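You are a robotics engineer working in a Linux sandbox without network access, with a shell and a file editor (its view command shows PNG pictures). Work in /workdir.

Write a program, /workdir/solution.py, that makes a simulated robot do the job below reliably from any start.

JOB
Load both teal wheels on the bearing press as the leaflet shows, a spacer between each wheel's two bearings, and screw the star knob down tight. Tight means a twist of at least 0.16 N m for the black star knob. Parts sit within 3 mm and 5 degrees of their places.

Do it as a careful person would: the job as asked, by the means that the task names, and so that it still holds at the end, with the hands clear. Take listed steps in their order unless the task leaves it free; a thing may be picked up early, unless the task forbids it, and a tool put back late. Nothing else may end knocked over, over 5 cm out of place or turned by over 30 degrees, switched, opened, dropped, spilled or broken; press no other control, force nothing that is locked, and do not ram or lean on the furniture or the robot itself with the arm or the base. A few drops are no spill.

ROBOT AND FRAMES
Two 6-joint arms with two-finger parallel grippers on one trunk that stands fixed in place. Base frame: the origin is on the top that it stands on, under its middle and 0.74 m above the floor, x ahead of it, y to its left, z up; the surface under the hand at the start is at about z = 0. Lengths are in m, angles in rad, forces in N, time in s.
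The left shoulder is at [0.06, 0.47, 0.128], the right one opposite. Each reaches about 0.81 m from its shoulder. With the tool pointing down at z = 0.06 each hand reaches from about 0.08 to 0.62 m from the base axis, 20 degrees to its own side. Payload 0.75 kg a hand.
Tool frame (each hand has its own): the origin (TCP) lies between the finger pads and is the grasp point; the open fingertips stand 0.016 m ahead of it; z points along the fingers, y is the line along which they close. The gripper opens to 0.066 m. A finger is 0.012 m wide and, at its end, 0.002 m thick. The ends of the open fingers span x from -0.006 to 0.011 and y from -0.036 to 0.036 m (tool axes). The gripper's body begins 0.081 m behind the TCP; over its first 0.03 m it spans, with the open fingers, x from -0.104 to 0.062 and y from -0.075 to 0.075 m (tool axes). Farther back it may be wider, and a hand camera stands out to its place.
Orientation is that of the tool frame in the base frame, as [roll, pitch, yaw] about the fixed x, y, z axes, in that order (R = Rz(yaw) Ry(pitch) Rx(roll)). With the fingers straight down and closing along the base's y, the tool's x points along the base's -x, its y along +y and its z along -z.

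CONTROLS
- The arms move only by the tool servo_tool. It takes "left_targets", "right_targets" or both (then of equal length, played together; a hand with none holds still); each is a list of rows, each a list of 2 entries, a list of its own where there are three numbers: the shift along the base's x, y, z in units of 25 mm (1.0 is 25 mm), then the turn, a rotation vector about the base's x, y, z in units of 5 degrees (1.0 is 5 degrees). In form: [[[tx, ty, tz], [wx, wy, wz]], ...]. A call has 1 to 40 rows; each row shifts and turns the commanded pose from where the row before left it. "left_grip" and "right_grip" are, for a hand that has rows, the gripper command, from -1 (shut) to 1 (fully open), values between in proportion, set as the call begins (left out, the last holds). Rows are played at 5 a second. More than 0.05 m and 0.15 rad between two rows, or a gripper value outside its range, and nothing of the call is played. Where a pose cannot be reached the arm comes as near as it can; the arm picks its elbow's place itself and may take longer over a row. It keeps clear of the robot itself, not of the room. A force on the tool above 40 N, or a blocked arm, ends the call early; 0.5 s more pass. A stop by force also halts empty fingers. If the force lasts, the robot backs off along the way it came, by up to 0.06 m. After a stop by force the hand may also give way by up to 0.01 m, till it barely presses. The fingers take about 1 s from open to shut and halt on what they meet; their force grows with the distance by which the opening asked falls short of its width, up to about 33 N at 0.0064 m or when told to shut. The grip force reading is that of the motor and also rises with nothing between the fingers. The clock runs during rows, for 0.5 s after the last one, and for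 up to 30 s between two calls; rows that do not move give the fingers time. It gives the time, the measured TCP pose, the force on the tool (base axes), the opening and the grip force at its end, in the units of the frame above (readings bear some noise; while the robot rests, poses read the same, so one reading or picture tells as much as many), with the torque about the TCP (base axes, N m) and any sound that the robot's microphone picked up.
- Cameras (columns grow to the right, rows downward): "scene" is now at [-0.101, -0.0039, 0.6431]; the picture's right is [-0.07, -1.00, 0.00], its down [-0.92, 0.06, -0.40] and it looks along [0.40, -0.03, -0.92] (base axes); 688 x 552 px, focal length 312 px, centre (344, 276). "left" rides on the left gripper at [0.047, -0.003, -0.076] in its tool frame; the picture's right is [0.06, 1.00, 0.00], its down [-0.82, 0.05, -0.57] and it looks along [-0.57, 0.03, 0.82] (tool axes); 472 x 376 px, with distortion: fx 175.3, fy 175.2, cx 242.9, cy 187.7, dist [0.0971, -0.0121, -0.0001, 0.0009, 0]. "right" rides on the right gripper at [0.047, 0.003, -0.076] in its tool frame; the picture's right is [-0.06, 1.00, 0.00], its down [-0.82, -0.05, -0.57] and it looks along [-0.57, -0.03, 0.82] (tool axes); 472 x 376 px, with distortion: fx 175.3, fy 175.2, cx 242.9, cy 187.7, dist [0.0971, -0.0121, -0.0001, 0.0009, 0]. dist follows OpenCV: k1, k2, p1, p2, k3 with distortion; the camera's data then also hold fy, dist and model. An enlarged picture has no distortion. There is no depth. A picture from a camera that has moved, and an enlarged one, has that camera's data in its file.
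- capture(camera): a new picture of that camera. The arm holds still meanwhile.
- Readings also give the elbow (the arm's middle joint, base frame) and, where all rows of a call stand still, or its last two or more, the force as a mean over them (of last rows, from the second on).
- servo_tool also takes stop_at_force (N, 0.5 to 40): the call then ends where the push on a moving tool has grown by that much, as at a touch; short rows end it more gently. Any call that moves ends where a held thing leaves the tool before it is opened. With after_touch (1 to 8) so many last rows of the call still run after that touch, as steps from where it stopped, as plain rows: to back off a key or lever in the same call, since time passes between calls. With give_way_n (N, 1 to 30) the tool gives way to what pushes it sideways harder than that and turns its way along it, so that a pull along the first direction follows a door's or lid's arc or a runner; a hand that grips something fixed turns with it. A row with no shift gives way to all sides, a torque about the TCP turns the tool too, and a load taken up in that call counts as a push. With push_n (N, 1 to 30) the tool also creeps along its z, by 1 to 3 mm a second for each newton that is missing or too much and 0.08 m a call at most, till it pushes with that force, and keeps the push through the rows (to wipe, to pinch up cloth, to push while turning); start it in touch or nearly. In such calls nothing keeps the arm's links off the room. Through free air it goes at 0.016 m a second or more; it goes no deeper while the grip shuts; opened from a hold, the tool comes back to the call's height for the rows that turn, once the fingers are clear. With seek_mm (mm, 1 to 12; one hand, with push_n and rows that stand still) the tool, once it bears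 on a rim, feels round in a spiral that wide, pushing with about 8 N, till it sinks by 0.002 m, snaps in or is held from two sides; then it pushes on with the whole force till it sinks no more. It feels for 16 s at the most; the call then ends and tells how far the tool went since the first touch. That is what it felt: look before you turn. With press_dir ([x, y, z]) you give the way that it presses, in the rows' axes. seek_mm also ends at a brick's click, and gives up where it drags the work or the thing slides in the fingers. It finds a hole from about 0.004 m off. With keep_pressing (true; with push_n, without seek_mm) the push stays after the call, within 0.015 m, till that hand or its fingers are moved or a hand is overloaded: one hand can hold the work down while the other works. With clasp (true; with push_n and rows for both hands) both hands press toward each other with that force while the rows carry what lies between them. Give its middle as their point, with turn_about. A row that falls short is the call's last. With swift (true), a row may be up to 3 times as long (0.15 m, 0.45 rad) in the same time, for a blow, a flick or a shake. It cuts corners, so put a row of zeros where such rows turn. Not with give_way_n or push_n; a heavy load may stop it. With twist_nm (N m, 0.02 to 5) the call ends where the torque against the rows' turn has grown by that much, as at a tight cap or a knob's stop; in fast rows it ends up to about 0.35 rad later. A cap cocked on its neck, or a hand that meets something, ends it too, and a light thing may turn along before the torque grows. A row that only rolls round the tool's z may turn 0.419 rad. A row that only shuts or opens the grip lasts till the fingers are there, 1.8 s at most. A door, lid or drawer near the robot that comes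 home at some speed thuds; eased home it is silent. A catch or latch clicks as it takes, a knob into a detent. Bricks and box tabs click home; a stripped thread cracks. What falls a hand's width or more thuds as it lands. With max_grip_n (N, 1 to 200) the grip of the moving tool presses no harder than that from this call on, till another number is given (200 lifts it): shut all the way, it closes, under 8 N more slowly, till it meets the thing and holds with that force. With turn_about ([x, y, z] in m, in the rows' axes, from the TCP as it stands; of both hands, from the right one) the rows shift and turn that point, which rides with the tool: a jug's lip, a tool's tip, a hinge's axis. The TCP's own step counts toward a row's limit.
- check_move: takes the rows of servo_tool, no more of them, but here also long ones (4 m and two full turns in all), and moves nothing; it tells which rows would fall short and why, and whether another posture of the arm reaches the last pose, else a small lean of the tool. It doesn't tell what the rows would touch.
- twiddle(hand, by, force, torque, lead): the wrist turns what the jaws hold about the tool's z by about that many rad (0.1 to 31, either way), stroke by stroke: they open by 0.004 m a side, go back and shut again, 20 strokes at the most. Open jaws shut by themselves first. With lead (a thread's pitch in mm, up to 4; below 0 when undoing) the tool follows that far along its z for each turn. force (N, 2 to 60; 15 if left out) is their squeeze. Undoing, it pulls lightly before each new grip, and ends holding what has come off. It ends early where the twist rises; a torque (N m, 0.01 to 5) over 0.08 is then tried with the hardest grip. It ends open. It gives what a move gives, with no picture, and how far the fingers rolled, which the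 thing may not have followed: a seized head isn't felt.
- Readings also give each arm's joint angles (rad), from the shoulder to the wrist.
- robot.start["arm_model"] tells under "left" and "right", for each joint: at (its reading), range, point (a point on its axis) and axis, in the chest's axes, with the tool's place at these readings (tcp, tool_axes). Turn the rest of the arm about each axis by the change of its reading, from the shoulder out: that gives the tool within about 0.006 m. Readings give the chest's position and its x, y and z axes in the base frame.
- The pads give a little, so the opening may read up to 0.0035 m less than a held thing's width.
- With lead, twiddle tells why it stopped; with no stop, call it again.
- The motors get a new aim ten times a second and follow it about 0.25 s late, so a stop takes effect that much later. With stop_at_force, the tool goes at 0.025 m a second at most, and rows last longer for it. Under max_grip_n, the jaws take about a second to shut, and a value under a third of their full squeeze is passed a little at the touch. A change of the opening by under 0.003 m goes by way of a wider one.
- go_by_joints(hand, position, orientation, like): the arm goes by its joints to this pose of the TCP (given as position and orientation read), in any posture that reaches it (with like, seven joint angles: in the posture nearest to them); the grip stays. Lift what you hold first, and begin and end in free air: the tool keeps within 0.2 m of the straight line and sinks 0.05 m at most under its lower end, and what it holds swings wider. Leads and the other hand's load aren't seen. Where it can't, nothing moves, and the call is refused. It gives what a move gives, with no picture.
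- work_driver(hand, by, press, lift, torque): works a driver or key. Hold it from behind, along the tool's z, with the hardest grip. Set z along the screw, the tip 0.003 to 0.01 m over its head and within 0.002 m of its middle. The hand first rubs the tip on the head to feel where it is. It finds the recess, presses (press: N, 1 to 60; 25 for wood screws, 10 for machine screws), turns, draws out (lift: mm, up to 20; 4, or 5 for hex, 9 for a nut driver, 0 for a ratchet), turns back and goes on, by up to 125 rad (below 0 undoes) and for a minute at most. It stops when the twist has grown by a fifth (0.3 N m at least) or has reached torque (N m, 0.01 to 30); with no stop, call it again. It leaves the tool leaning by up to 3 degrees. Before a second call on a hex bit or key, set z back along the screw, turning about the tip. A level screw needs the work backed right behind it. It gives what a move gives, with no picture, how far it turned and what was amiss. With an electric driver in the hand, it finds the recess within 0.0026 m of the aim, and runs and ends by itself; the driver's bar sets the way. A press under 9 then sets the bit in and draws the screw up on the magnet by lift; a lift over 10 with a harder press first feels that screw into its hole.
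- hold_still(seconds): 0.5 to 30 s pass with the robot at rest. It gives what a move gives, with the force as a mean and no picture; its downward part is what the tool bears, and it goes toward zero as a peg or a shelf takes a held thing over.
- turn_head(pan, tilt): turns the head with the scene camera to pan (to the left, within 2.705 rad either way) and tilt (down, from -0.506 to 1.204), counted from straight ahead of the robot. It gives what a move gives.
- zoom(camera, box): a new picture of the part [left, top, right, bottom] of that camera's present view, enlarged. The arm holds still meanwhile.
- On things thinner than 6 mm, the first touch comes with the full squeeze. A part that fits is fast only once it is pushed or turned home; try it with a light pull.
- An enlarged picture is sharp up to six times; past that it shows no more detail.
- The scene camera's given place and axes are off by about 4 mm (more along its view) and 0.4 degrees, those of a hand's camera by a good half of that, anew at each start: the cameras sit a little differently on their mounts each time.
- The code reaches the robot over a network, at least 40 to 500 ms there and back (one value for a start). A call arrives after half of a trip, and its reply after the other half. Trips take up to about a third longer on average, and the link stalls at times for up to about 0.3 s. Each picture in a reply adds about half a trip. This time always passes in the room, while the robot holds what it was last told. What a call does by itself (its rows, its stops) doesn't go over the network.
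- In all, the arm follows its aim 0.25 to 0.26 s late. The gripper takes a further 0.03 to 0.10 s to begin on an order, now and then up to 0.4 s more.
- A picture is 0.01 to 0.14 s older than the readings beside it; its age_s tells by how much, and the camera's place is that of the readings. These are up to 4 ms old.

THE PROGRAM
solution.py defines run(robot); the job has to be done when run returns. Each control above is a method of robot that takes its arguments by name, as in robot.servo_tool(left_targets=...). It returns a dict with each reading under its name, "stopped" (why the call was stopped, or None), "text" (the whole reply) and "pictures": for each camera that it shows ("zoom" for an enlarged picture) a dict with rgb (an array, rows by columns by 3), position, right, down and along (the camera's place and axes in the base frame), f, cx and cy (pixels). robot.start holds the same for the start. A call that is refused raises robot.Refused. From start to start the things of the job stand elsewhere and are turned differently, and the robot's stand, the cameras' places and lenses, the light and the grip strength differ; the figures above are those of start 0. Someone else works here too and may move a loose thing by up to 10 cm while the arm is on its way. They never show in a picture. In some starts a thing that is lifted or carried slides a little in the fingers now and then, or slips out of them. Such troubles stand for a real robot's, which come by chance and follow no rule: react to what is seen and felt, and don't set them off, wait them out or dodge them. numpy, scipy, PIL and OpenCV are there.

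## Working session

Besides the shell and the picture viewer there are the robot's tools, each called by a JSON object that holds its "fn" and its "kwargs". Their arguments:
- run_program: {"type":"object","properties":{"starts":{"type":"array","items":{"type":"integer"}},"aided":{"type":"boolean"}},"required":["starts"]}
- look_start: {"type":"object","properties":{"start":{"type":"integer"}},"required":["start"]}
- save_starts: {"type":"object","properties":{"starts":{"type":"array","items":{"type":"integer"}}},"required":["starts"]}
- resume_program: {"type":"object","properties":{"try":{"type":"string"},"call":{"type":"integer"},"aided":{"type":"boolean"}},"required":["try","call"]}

Start 0 reads:
time: 0.0
left_position: [0.2733, 0.092, 0.279]
left_orientation: [3.126, -0.009, 3.136]
left_wrist_force: [-0.6, 0.3, -0.4]
left_torque: [0.01, -0.05, -0.04]
left_finger_gap: 0.0658
left_grip_force: 0.0
left_joint angles: [1.056, 0.316, 0.0, 0.972, 0.002, 1.873, 1.052]
left_elbow: [0.1359, 0.3411, 0.3944]
right_position: [0.3357, -0.2485, 0.2807]
right_orientation: [-3.133, -0.009, -3.138]
right_wrist_force: [0.4, -0.1, 0.1]
right_torque: [0.01, 0.02, 0.02]
right_finger_gap: 0.066
right_grip_force: 0.1
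right_joint angles: [0.677, 0.005, 0.0, 1.389, 0.0, 1.761, 0.672]
right_elbow: [0.1092, -0.434, 0.4286]
chest position: [-0.0002, 0.0001, 0.128]
chest axes: [[1.0, 0.0, 0.0], [0.0, 1.0, 0.0], [0.0, 0.0, 1.0]]
head pan, tilt: [-0.066, 1.162]
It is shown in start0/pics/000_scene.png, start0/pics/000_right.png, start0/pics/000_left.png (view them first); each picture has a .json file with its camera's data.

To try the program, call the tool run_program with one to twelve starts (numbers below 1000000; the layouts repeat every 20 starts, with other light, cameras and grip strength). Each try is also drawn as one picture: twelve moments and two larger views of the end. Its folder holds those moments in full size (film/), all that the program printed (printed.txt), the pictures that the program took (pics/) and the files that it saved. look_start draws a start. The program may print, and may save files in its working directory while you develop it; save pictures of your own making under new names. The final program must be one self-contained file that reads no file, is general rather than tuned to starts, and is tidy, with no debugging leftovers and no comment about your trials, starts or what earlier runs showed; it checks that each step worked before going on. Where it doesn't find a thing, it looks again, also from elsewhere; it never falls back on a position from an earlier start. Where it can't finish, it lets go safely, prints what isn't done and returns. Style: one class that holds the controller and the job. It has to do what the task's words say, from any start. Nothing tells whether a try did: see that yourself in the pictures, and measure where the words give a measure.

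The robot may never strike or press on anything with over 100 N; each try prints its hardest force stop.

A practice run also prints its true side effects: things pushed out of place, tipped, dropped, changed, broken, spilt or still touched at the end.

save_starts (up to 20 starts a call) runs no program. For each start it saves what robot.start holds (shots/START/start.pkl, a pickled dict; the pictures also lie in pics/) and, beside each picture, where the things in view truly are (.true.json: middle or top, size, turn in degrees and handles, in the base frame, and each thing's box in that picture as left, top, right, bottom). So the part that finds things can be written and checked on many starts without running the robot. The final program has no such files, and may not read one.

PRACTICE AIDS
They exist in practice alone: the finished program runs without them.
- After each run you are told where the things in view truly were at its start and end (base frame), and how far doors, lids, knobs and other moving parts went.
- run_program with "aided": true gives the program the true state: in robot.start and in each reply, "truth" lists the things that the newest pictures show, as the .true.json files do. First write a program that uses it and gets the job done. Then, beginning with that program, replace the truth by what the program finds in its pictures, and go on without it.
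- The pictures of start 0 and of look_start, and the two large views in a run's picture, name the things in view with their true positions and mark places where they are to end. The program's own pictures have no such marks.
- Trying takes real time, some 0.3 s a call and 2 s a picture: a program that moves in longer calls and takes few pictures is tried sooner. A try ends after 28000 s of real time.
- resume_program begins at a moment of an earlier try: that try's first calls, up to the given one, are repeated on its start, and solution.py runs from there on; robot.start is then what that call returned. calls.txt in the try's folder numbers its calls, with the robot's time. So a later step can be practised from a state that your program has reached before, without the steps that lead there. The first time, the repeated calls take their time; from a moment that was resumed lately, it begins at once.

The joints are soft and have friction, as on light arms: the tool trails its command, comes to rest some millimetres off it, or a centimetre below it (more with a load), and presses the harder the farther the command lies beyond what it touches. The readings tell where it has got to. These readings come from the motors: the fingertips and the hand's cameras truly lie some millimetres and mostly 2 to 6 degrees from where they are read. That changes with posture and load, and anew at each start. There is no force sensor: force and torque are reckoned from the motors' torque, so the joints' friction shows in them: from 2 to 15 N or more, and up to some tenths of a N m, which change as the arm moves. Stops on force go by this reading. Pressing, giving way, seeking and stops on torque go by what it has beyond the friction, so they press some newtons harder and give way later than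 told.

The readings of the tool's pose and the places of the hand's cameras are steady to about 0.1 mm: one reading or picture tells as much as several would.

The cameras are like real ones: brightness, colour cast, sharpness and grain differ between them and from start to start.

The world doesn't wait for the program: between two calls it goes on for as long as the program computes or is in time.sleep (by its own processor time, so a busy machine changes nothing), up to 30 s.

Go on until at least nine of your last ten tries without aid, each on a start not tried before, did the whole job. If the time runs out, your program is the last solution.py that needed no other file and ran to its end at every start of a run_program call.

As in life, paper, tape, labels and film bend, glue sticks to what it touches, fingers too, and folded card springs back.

```bash
cd /workdir; ls -laR . | head -50; cat start0/pics/*.json; nproc; python3 -c "import cv2, numpy, scipy; print(cv2.__version__, numpy.__version__, scipy.__version__)"
```

```text
.:
total 16
drwxr-xr-x  4 agent agent 4096 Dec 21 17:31 .
drwxr-xr-x 22 root  root  4096 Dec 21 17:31 ..
drwxr-xr-x  2 agent agent 4096 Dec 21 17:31 pics
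drwxr-xr-x  3 agent agent 4096 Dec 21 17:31 start0

./pics:
total 8
drwxr-xr-x 2 agent agent 4096 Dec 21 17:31 .
drwxr-xr-x 4 agent agent 4096 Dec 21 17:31 ..

./start0:
total 12
drwxr-xr-x 3 agent agent 4096 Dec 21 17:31 .
drwxr-xr-x 4 agent agent 4096 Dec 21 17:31 ..
drwxr-xr-x 2 agent agent 4096 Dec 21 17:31 pics

./start0/pics:
total 976
drwxr-xr-x 2 agent agent   4096 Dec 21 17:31 .
drwxr-xr-x 3 agent agent   4096 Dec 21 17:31 ..
-rw-r--r-- 1 agent agent    276 Jan  1  1970 000_left.json
-rw-r--r-- 1 agent agent 241196 Jan  1  1970 000_left.png
-rw-r--r-- 1 agent agent    280 Jan  1  1970 000_right.json
-rw-r--r-- 1 agent agent 229530 Jan  1  1970 000_right.png
-rw-r--r-- 1 agent agent    199 Jan  1  1970 000_scene.json
-rw-r--r-- 1 agent agent 503685 Jan  1  1970 000_scene.png
{"position": [0.2265, 0.088, 0.3556], "right": [-0.0553, 0.9984, 0.0157], "down": [0.8219, 0.0365, 0.5684], "along": [0.5669, 0.0443, -0.8226], "f": 175.3, "cx": 242.9, "cy": 187.7, "fy": 175.2, "dist": [0.0971, -0.0121, -0.0001, 0.0009, 0], "model": "radial", "age_s": 0.055}{"position": [0.2894, -0.2457, 0.3565], "right": [0.0564, 0.9984, -0.0091], "down": [0.8221, -0.0413, 0.5679], "along": [0.5665, -0.0395, -0.8231], "f": 175.3, "cx": 242.9, "cy": 187.7, "fy": 175.2, "dist": [0.0971, -0.0121, -0.0001, 0.0009, 0], "model": "radial", "age_s": 0.043}{"position": [-0.101, -0.0039, 0.6431], "right": [-0.0663, -0.9978, 0.0], "down": [-0.916, 0.0609, -0.3964], "along": [0.3955, -0.0263, -0.9181], "f": 312.0, "cx": 344.0, "cy": 276.0, "age_s": 0.033}2
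4.12.0 2.3.5 1.16.1
```

View /workdir/start0/pics/000_scene.png

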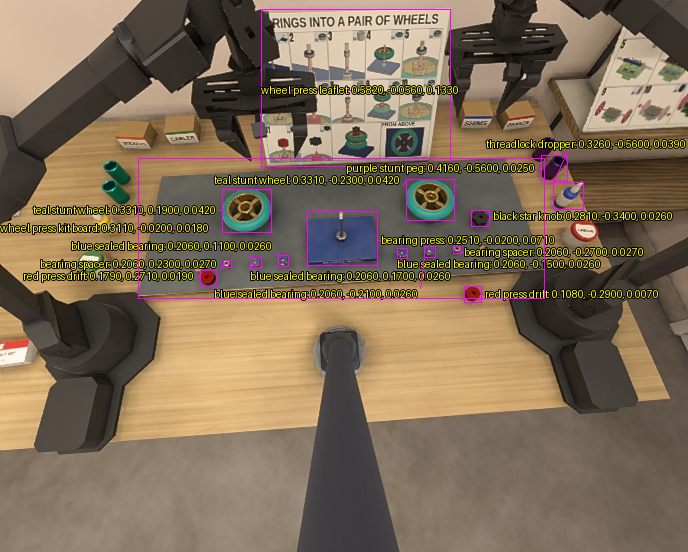

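View /workdir/start0/pics/000_right.png

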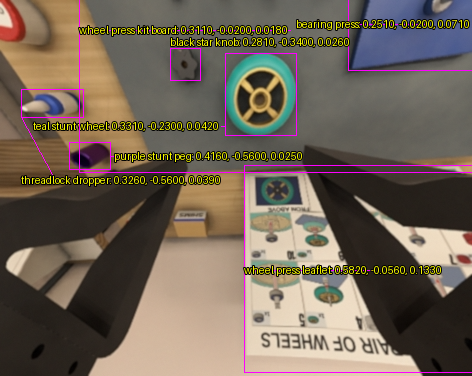

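View /workdir/start0/pics/000_left.png

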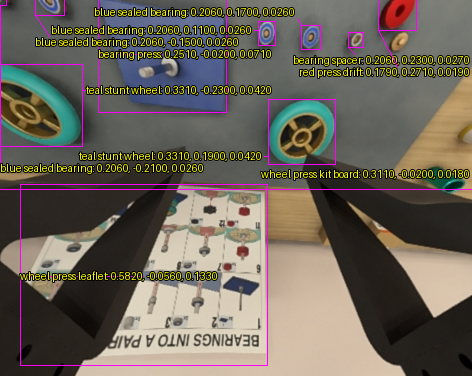

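```bash
cd /workdir; cat > solution.py <<'EOF'
import numpy as np, pickle
def run(robot):
    s = robot.start
    print({k:v for k,v in s.items() if k!='pictures'})
    r = robot.servo_tool(left_targets=[[[0,1.6,0],[0,0,0]]]*5, right_targets=[[[0,-1,0],[0,0,0]]]*5)
    print(r['text'])
    print({k:v for k,v in r.items() if k not in('pictures','text')}, r['pictures'].keys())
    r = robot.turn_head(pan=-0.066, tilt=0.7)
    print(r['text'])
    r = robot.capture(camera='scene')
    r = robot.turn_head(pan=-0.066, tilt=1.162)
    for box in ([255,5,455,170],[260,25,360,100],[350,25,450,100],[260,95,360,170],[350,95,450,170],[300,200,390,275],[190,180,300,295],[390,170,510,310]):
        r = robot.zoom(camera='scene', box=box)
        print(r['text'])
EOF
```

```text
(no output)
```

{"fn": "run_program", "kwargs": {"starts": [0], "aided": true}}

```text
start 0: the program ran to its end; ended at 7 s after 12 calls; force stops 0; side effects: none; picture: runs/001_start0/film.png
truly, at the start (base frame, m): bearing press middle [0.251, -0.02, 0.071], turned -90.0 degrees; blue sealed bearing middle [0.206, 0.11, 0.026], turned -90.0 degrees; bearing spacer middle [0.206, 0.23, 0.027], turned -90.0 degrees; teal stunt wheel middle [0.331, 0.19, 0.042], turned -90.0 degrees; blue sealed bearing middle [0.206, 0.17, 0.026], turned -90.0 degrees; red press drift middle [0.179, 0.271, 0.019], turned -61.0 degrees; blue sealed bearing middle [0.206, -0.15, 0.026], turned -90.0 degrees; bearing spacer middle [0.206, -0.27, 0.027], turned -90.0 degrees; teal stunt wheel middle [0.331, -0.23, 0.042], turned -90.0 degrees; blue sealed bearing middle [0.206, -0.21, 0.026], turned -90.0 degrees; red press drift middle [0.108, -0.29, 0.007], turned 45.0 degrees; black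 star knob middle [0.281, -0.34, 0.026], turned -90.0 degrees; wheel press kit board middle [0.311, -0.02, 0.018], turned -90.0 degrees; wheel press leaflet middle [0.582, -0.056, 0.133], turned -91.0 degrees; threadlock dropper middle [0.326, -0.56, 0.039], turned 90.0 degrees; purple stunt peg middle [0.416, -0.56, 0.025], turned 90.0 degrees
truly, at the end (base frame, m): bearing press middle [0.251, -0.02, 0.071], turned -90.0 degrees; blue sealed bearing middle [0.206, 0.11, 0.026], turned -90.0 degrees; bearing spacer middle [0.206, 0.23, 0.027], turned -90.0 degrees; teal stunt wheel middle [0.331, 0.19, 0.042], turned -90.0 degrees; blue sealed bearing middle [0.206, 0.17, 0.026], turned -90.0 degrees; red press drift middle [0.179, 0.271, 0.019], turned -61.0 degrees; blue sealed bearing middle [0.206, -0.15, 0.026], turned -90.0 degrees; bearing spacer middle [0.206, -0.27, 0.027], turned -90.0 degrees; teal stunt wheel middle [0.331, -0.23, 0.042], turned -90.0 degrees; blue sealed bearing middle [0.206, -0.21, 0.026], turned -90.0 degrees; red press drift middle [0.108, -0.29, 0.007], turned 45.0 degrees; black star knob middle [0.281, -0.34, 0.026], turned -90.0 degrees; threadlock dropper middle [0.326, -0.56, 0.039], turned 90.0 degrees; purple stunt peg middle [0.416, -0.56, 0.025], turned 90.0 degrees; grease pot middle [0.226, -0.555, 0.023], turned -100.0 degrees; lube dropper middle [0.326, 0.51, 0.039], turned 90.0 degrees
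: -90.0, 'tilt': 0, 'foot_top_z': [0.022, 0.029]}, {'name': 'bearing spacer', 'centre': [0.206, -0.27, 0.027], 'size': [0.012, 0.013, 0.01], 'yaw': -90.0, 'tilt': 0, 'foot_top_z': [0.022, 0.032]}, {'name': 'teal stunt wheel', 'centre': [0.331, -0.23, 0.042], 'size': [0.108, 0.108, 0.024], 'yaw': -90.0, 'tilt': 0, 'foot_top_z': [0.03, 0.054]}, {'name': 'blue sealed bearing', 'centre': [0.206, -0.21, 0.026], 'size': [0.022, 0.022, 0.007], 'yaw': -90.0, 'tilt': 0, 'foot_top_z': [0.022, 0.029]}, {'name': 'red press drift', 'centre': [0.108, -0.29, 0.007], 'size': [0.029, 0.029, 0.014], 'yaw': 45.0, 'tilt': 0, 'foot_top_z': [0.0, 0.014]}, {'name': 'black star knob', 'centre': [0.281, -0.34, 0.026], 'size': [0.037, 0.035, 0.016], 'yaw': -90.0, 'tilt': 0, 'foot_top_z': [0.018, 0.034]}, {'name': 'threadlock dropper', 'centre': [0.326, -0.56, 0.039], 'size': [0.029, 0.029, 0.078], 'yaw': 90.0, 'tilt': 0, 'foot_top_z': [0.0, 0.078]}, {'name': 'purple stunt peg', 'centre': [0.416, -0.56, 0.025], 'size': [0.035, 0.035, 0.05], 'yaw': 90.0, 'tilt': 0, 'foot_top_z': [0.0, 0.05]}, {'name': 'grease pot', 'centre': [0.226, -0.555, 0.023], 'size': [0.053, 0.053, 0.045], 'yaw': -100.0, 'tilt': 0, 'foot_top_z': [0.0, 0.045]}, {'name': 'lube dropper', 'centre': [0.326, 0.51, 0.039], 'size': [0.029, 0.029, 0.078], 'yaw': 90.0, 'tilt': 0, 'foot_top_z': [0.0, 0.078]}]} dict_keys([])
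time: 3.1
left_position: [0.2743, 0.2907, 0.2814]
left_orientation: [3.13, -0.016, 3.135]
left_wrist_force: [4.0, -5.3, 4.2]
left_torque: [0.11, 0.05, 0.03]
left_finger_gap: 0.0658
left_grip_force: 0.1
left_joint angles: [0.696, -0.237, 0.0, 1.649, 0.002, 1.749, 0.689]
left_elbow: [0.0522, 0.4802, 0.4341]
right_position: [0.3382, -0.3722, 0.2801]
right_orientation: [-3.131, -0.023, -3.14]
right_wrist_force: [6.8, 3.5, 2.6]
right_torque: [-0.1, 0.09, -0.02]
right_finger_gap: 0.066
right_grip_force: 0.1
right_joint angles: [0.34, -0.185, 0.0, 1.602, -0.002, 1.749, 0.337]
right_elbow: [0.0617, -0.4704, 0.433]
chest position: [-0.0002, 0.0001, 0.128]
chest axes: [[1.0, 0.0, 0.0], [0.0, 1.0, 0.0], [0.0, 0.0, 1.0]]
head pan, tilt: [-0.066, 0.702]
3.35 times; it has an f, cx and cy of its own
6.88 times; it has an f, cx and cy of its own
6.88 times; it has an f, cx and cy of its own
6.88 times; it has an f, cx and cy of its own
6.88 times; it has an f, cx and cy of its own
7.36 times; it has an f, cx and cy of its own
4.80 times; it has an f, cx and cy of its own
3.94 times; it has an f, cx and cy of its own
```

{"fn": "save_starts", "kwargs": {"starts": [0,1,2,3,4,5,6,7,8,9,10,11,12,13,14,15,16,17,18,19]}}

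```text
shots/0: start.pkl, pics/000_scene.true.json, pics/000_right.true.json, pics/000_left.true.json
shots/1: start.pkl, pics/000_scene.true.json, pics/000_right.true.json, pics/000_left.true.json
shots/2: start.pkl, pics/000_scene.true.json, pics/000_right.true.json, pics/000_left.true.json
shots/3: start.pkl, pics/000_scene.true.json, pics/000_right.true.json, pics/000_left.true.json
shots/4: start.pkl, pics/000_scene.true.json, pics/000_right.true.json, pics/000_left.true.json
shots/5: start.pkl, pics/000_scene.true.json, pics/000_right.true.json, pics/000_left.true.json
shots/6: start.pkl, pics/000_scene.true.json, pics/000_right.true.json, pics/000_left.true.json
shots/7: start.pkl, pics/000_scene.true.json, pics/000_right.true.json, pics/000_left.true.json
shots/8: start.pkl, pics/000_scene.true.json, pics/000_right.true.json, pics/000_left.true.json
shots/9: start.pkl, pics/000_scene.true.json, pics/000_right.true.json, pics/000_left.true.json
shots/10: start.pkl, pics/000_scene.true.json, pics/000_right.true.json, pics/000_left.true.json
shots/11: start.pkl, pics/000_scene.true.json, pics/000_right.true.json, pics/000_left.true.json
shots/12: start.pkl, pics/000_scene.true.json, pics/000_right.true.json, pics/000_left.true.json
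shots/13: start.pkl, pics/000_scene.true.json, pics/000_right.true.json, pics/000_left.true.json
shots/14: start.pkl, pics/000_scene.true.json, pics/000_right.true.json, pics/000_left.true.json
shots/15: start.pkl, pics/000_scene.true.json, pics/000_right.true.json, pics/000_left.true.json
shots/16: start.pkl, pics/000_scene.true.json, pics/000_right.true.json, pics/000_left.true.json
shots/17: start.pkl, pics/000_scene.true.json, pics/000_right.true.json, pics/000_left.true.json
shots/18: start.pkl, pics/000_scene.true.json, pics/000_right.true.json, pics/000_left.true.json
shots/19: start.pkl, pics/000_scene.true.json, pics/000_right.true.json, pics/000_left.true.json
```

```bash
cd /workdir; ls -R runs/001_start0; cat runs/001_start0/calls.txt; head -c 7000 runs/001_start0/printed.txt
```

```text
runs/001_start0:
calls.txt
film
film.png
pics
printed.txt
solution.py

runs/001_start0/film:
00_0s.png
01_0s.png
02_0s.png
03_3s.png
04_3s.png
05_3s.png
06_3s.png
07_3s.png
08_3s.png
09_7s.png
10_7s.png
11_7s.png

runs/001_start0/pics:
000_left.json
000_left.png
000_right.json
000_right.png
000_scene.json
000_scene.png
003_scene.json
003_scene.png
005_zoom.json
005_zoom.png
006_zoom.json
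006_zoom.png
007_zoom.json
007_zoom.png
008_zoom.json
008_zoom.png
009_zoom.json
009_zoom.png
010_zoom.json
010_zoom.png
011_zoom.json
011_zoom.png
012_zoom.json
012_zoom.png
1 1.7 s servo_tool
2 3.1 s turn_head
3 3.3 s capture
4 4.8 s turn_head
5 4.9 s zoom
6 5.1 s zoom
7 5.4 s zoom
8 5.6 s zoom
9 5.8 s zoom
10 6.0 s zoom
11 6.2 s zoom
12 6.5 s zoom
{'stopped': None, 'text': 'time: 0.0\nleft_position: [0.2733, 0.092, 0.279]\nleft_orientation: [3.126, -0.009, 3.136]\nleft_wrist_force: [-0.6, 0.3, -0.4]\nleft_torque: [0.01, -0.05, -0.04]\nleft_finger_gap: 0.0658\nleft_grip_force: 0.0\nleft_joint angles: [1.056, 0.316, 0.0, 0.972, 0.002, 1.873, 1.052]\nleft_elbow: [0.1359, 0.3411, 0.3944]\nright_position: [0.3357, -0.2485, 0.2807]\nright_orientation: [-3.133, -0.009, -3.138]\nright_wrist_force: [0.4, -0.1, 0.1]\nright_torque: [0.01, 0.02, 0.02]\nright_finger_gap: 0.066\nright_grip_force: 0.1\nright_joint angles: [0.677, 0.005, 0.0, 1.389, 0.0, 1.761, 0.672]\nright_elbow: [0.1092, -0.434, 0.4286]\nchest position: [-0.0002, 0.0001, 0.128]\nchest axes: [[1.0, 0.0, 0.0], [0.0, 1.0, 0.0], [0.0, 0.0, 1.0]]\nhead pan, tilt: [-0.066, 1.162]', 'time': 0.0, 'left_position': [0.2733, 0.092, 0.279], 'left_orientation': [3.126, -0.009, 3.136], 'left_wrist_force': [-0.6, 0.3, -0.4], 'left_torque': [0.01, -0.05, -0.04], 'left_finger_gap': 0.0658, 'left_grip_force': 0.0, 'left_joint angles': [1.056, 0.316, 0.0, 0.972, 0.002, 1.873, 1.052], 'left_elbow': [0.1359, 0.3411, 0.3944], 'right_position': [0.3357, -0.2485, 0.2807], 'right_orientation': [-3.133, -0.009, -3.138], 'right_wrist_force': [0.4, -0.1, 0.1], 'right_torque': [0.01, 0.02, 0.02], 'right_finger_gap': 0.066, 'right_grip_force': 0.1, 'right_joint angles': [0.677, 0.005, 0.0, 1.389, 0.0, 1.761, 0.672], 'right_elbow': [0.1092, -0.434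, 0.4286], 'chest position': [-0.0002, 0.0001, 0.128], 'chest axes': [[1.0, 0.0, 0.0], [0.0, 1.0, 0.0], [0.0, 0.0, 1.0]], 'head pan, tilt': [-0.066, 1.162], 'truth': [{'name': 'bearing press', 'centre': [0.251, -0.02, 0.071], 'size': [0.15, 0.11, 0.117], 'yaw': -90.0, 'tilt': 0, 'foot_top_z': [0.012, 0.129]}, {'name': 'blue sealed bearing', 'centre': [0.206, 0.11, 0.026], 'size': [0.022, 0.022, 0.007], 'yaw': -90.0, 'tilt': 0, 'foot_top_z': [0.022, 0.029]}, {'name': 'bearing spacer', 'centre': [0.206, 0.23, 0.027], 'size': [0.012, 0.013, 0.01], 'yaw': -90.0, 'tilt': 0, 'foot_top_z': [0.022, 0.032]}, {'name': 'teal stunt wheel', 'centre': [0.331, 0.19, 0.042], 'size': [0.108, 0.108, 0.024], 'yaw': -90.0, 'tilt': 0, 'foot_top_z': [0.03, 0.054]}, {'name': 'blue sealed bearing', 'centre': [0.206, 0.17, 0.026], 'size': [0.022, 0.022, 0.007], 'yaw': -90.0, 'tilt': 0, 'foot_top_z': [0.022, 0.029]}, {'name': 'red press drift', 'centre': [0.179, 0.271, 0.019], 'size': [0.029, 0.029, 0.014], 'yaw': -61.0, 'tilt': 0, 'foot_top_z': [0.012, 0.026]}, {'name': 'blue sealed bearing', 'centre': [0.206, -0.15, 0.026], 'size': [0.022, 0.022, 0.007], 'yaw': -90.0, 'tilt': 0, 'foot_top_z': [0.022, 0.029]}, {'name': 'bearing spacer', 'centre': [0.206, -0.27, 0.027], 'size': [0.012, 0.013, 0.01], 'yaw': -90.0, 'tilt': 0, 'foot_top_z': [0.022, 0.032]}, {'name': 'teal stunt wheel', 'centre': [0.331, -0.23, 0.042], 'size': [0.108, 0.108, 0.024], 'yaw': -90.0, 'tilt': 0, 'foot_top_z': [0.03, 0.054]}, {'name': 'blue sealed bearing', 'centre': [0.206, -0.21, 0.026], 'size': [0.022, 0.022, 0.007], 'yaw': -90.0, 'tilt': 0, 'foot_top_z': [0.022, 0.029]}, {'name': 'red press drift', 'centre': [0.108, -0.29, 0.007], 'size': [0.029, 0.029, 0.014], 'yaw': 45.0, 'tilt': 0, 'foot_top_z': [0.0, 0.014]}, {'name':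 'black star knob', 'centre': [0.281, -0.34, 0.026], 'size': [0.037, 0.035, 0.016], 'yaw': -90.0, 'tilt': 0, 'foot_top_z': [0.018, 0.034]}, {'name': 'wheel press kit board', 'centre': [0.311, -0.02, 0.018], 'size': [0.88, 0.32, 0.035], 'yaw': -90.0, 'tilt': 0, 'foot_top_z': [0.0, 0.035]}, {'name': 'wheel press leaflet', 'centre': [0.582, -0.056, 0.133], 'size': [0.42, 0.193, 0.265], 'yaw': -91.0, 'tilt': 0, 'foot_top_z': [0.0, 0.265]}, {'name': 'threadlock dropper', 'centre': [0.326, -0.56, 0.039], 'size': [0.029, 0.029, 0.078], 'yaw': 90.0, 'tilt': 0, 'foot_top_z': [0.0, 0.078]}, {'name': 'purple stunt peg', 'centre': [0.416, -0.56, 0.025], 'size': [0.035, 0.035, 0.05], 'yaw': 90.0, 'tilt': 0, 'foot_top_z': [0.0, 0.05]}], 'arm_model': {'left': {'at': [1.0568, 0.31573, 0.0, 0.97128, 0.00105, 1.87256, 1.05156], 'range': [[-3.05433, 3.05433], [-1.81514, 1.22173], [0.0, 0.0], [0.03491, 3.10669], [-3.05433, 3.05433], [-1.8326, 2.19911], [-3.05433, 3.05433]], 'point': [[0.06, 0.47, -0.048], [0.06, 0.47, 0.0], [0.06, 0.47, 0.0], [0.1336, 0.3396, 0.2667], [0.228, 0.1724, 0.3227], [0.2753, 0.0888, 0.3507], [0.2742, 0.0904, 0.246]], 'axis': [[0.0, 0.0, -1.0], [0.8708, 0.4917, 0.0], [0.0, 0.0, 0.0], [0.8708, 0.4917, 0.0], [-0.4721, 0.8359, -0.28], [0.8709, 0.4915, -0.001], [0.0098, -0.0152, 0.9998]], 'slides': [False, False, False, False, False, False, False], 'tcp': [0.2734, 0.0919, 0.151], 'tool_axes': [[-0.9999, 0.0046, 0.009], [0.0048, 0.9999, 0.0152], [-0.009, 0.0152, -0.9998]]}, 'right': {'at': [0.67666, 0.00471, 0.0, 1.38963, -0.00017, 1.76069, 0.67265], 'range': [[-3.05433, 3.05433], [-1.81514, 1.22173], [0.0, 0.0], [0.03491, 3.10669], [-3.05433, 3.05433], [-1.8326, 2.19911], [-3.05433, 3.05433]], 'point': [[0.06, -0.47, -0.048], [0.06, -0.47, 0.0], [0.06, -0.47, 0.0], [0.1075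, -0.4318, 0.2998], [0.261, -0.3085, 0.3349], [0.3378, -0.2469, 0.3524], [0.3367, -0.2478, 0.2477]], 'axis': [[0.0, 0.0, 1.0], [-0.6262, 0.7797, 0.0], [0.0, 0.0, 0.0], [-0.6262, 0.7797, 0.0], [0.7676, 0.6164, 0.1755], [-0.6261, 0.7797, -0.0002], [-0.0103, -0.0086, -0.9999]], 'slides': [False, False, False, False, False, False, False], 'tcp': [0.3358, -0.2486, 0.1527], 'tool_axes': [[-1.0, -0.0031, 0.0096], [-0.0032, 1.0, -0.0086], [-0.0095, -0.0086, -0.9999]]}}}
time: 1.7
left_position: [0.2748, 0.2899, 0.282]
left_orientation: [3.131, -0.014, 3.138]
left_wrist_force: [4.9, -3.6, 4.7]
left_torque: [0.12, 0.07, 0.05]
left_finger_gap: 0.0658
left_grip_force: 0.0
left_joint angles: [0.696, -0.236, 0.0, 1.646, 0.002, 1.751, 0.693]
left_elbow: [0.0504, 0.4779, 0.4342]
right_position: [0.3387, -0.372, 0.2804]
right_orientation: [-3.133, -0.021, -3.14]
right_wrist_force: [6.8, 2.7, 2.9]
right_torque: [-0.1, 0.08, 0.02]
right_finger_gap: 0.066
right_grip_force: 0.0
right_joint angles: [0.34, -0.183, 0.0, 1.599, -0.002, 1.749, 0.337]
right_elbow: [0.0617, -0.4704, 0.433]
left joints allow a turn about the tool's z of: [3.665, -2.269]
right joints allow a turn about the tool's z of: [2.618, -3.316]
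chest position: [-0.0002, 0.0001, 0.128]
chest axes: [[1.0, 0.0, 0.0], [0.0, 1.0, 0.0], [0.0, 0.0, 1.0]]
head pan, tilt: [-0.066, 1.162]
{'stopped': None, 'time': 1.7, 'left_position': [0.2748, 0.2899, 0.282], 'left_orientation': [3.131, -0.014, 3.138], 'left_wrist_force': [4.9, -3.6, 4.7], 'left_torque': [0.12, 0.07, 0.05], 'left_finger_gap': 0.0658, 'left_grip_force': 0.0, 'left_joint angles': [0.696, -0.236, 0.0, 1.646, 0.002, 1.751, 0.693], 'left_elbow': [0.0504, 0.4779, 0.4342], 'right_position': [0.3387, -0.372, 0.2804], 'right_orientation': [-3.133, -0.021, -3.14], 'right_wrist_force': [6.8, 2.7, 2.9], 'right_torque': [-0.1, 0.08, 0.02], 'right_finger_gap': 0.066, 'right_grip_force': 0.0, 'right_joint angles': [0.34
```

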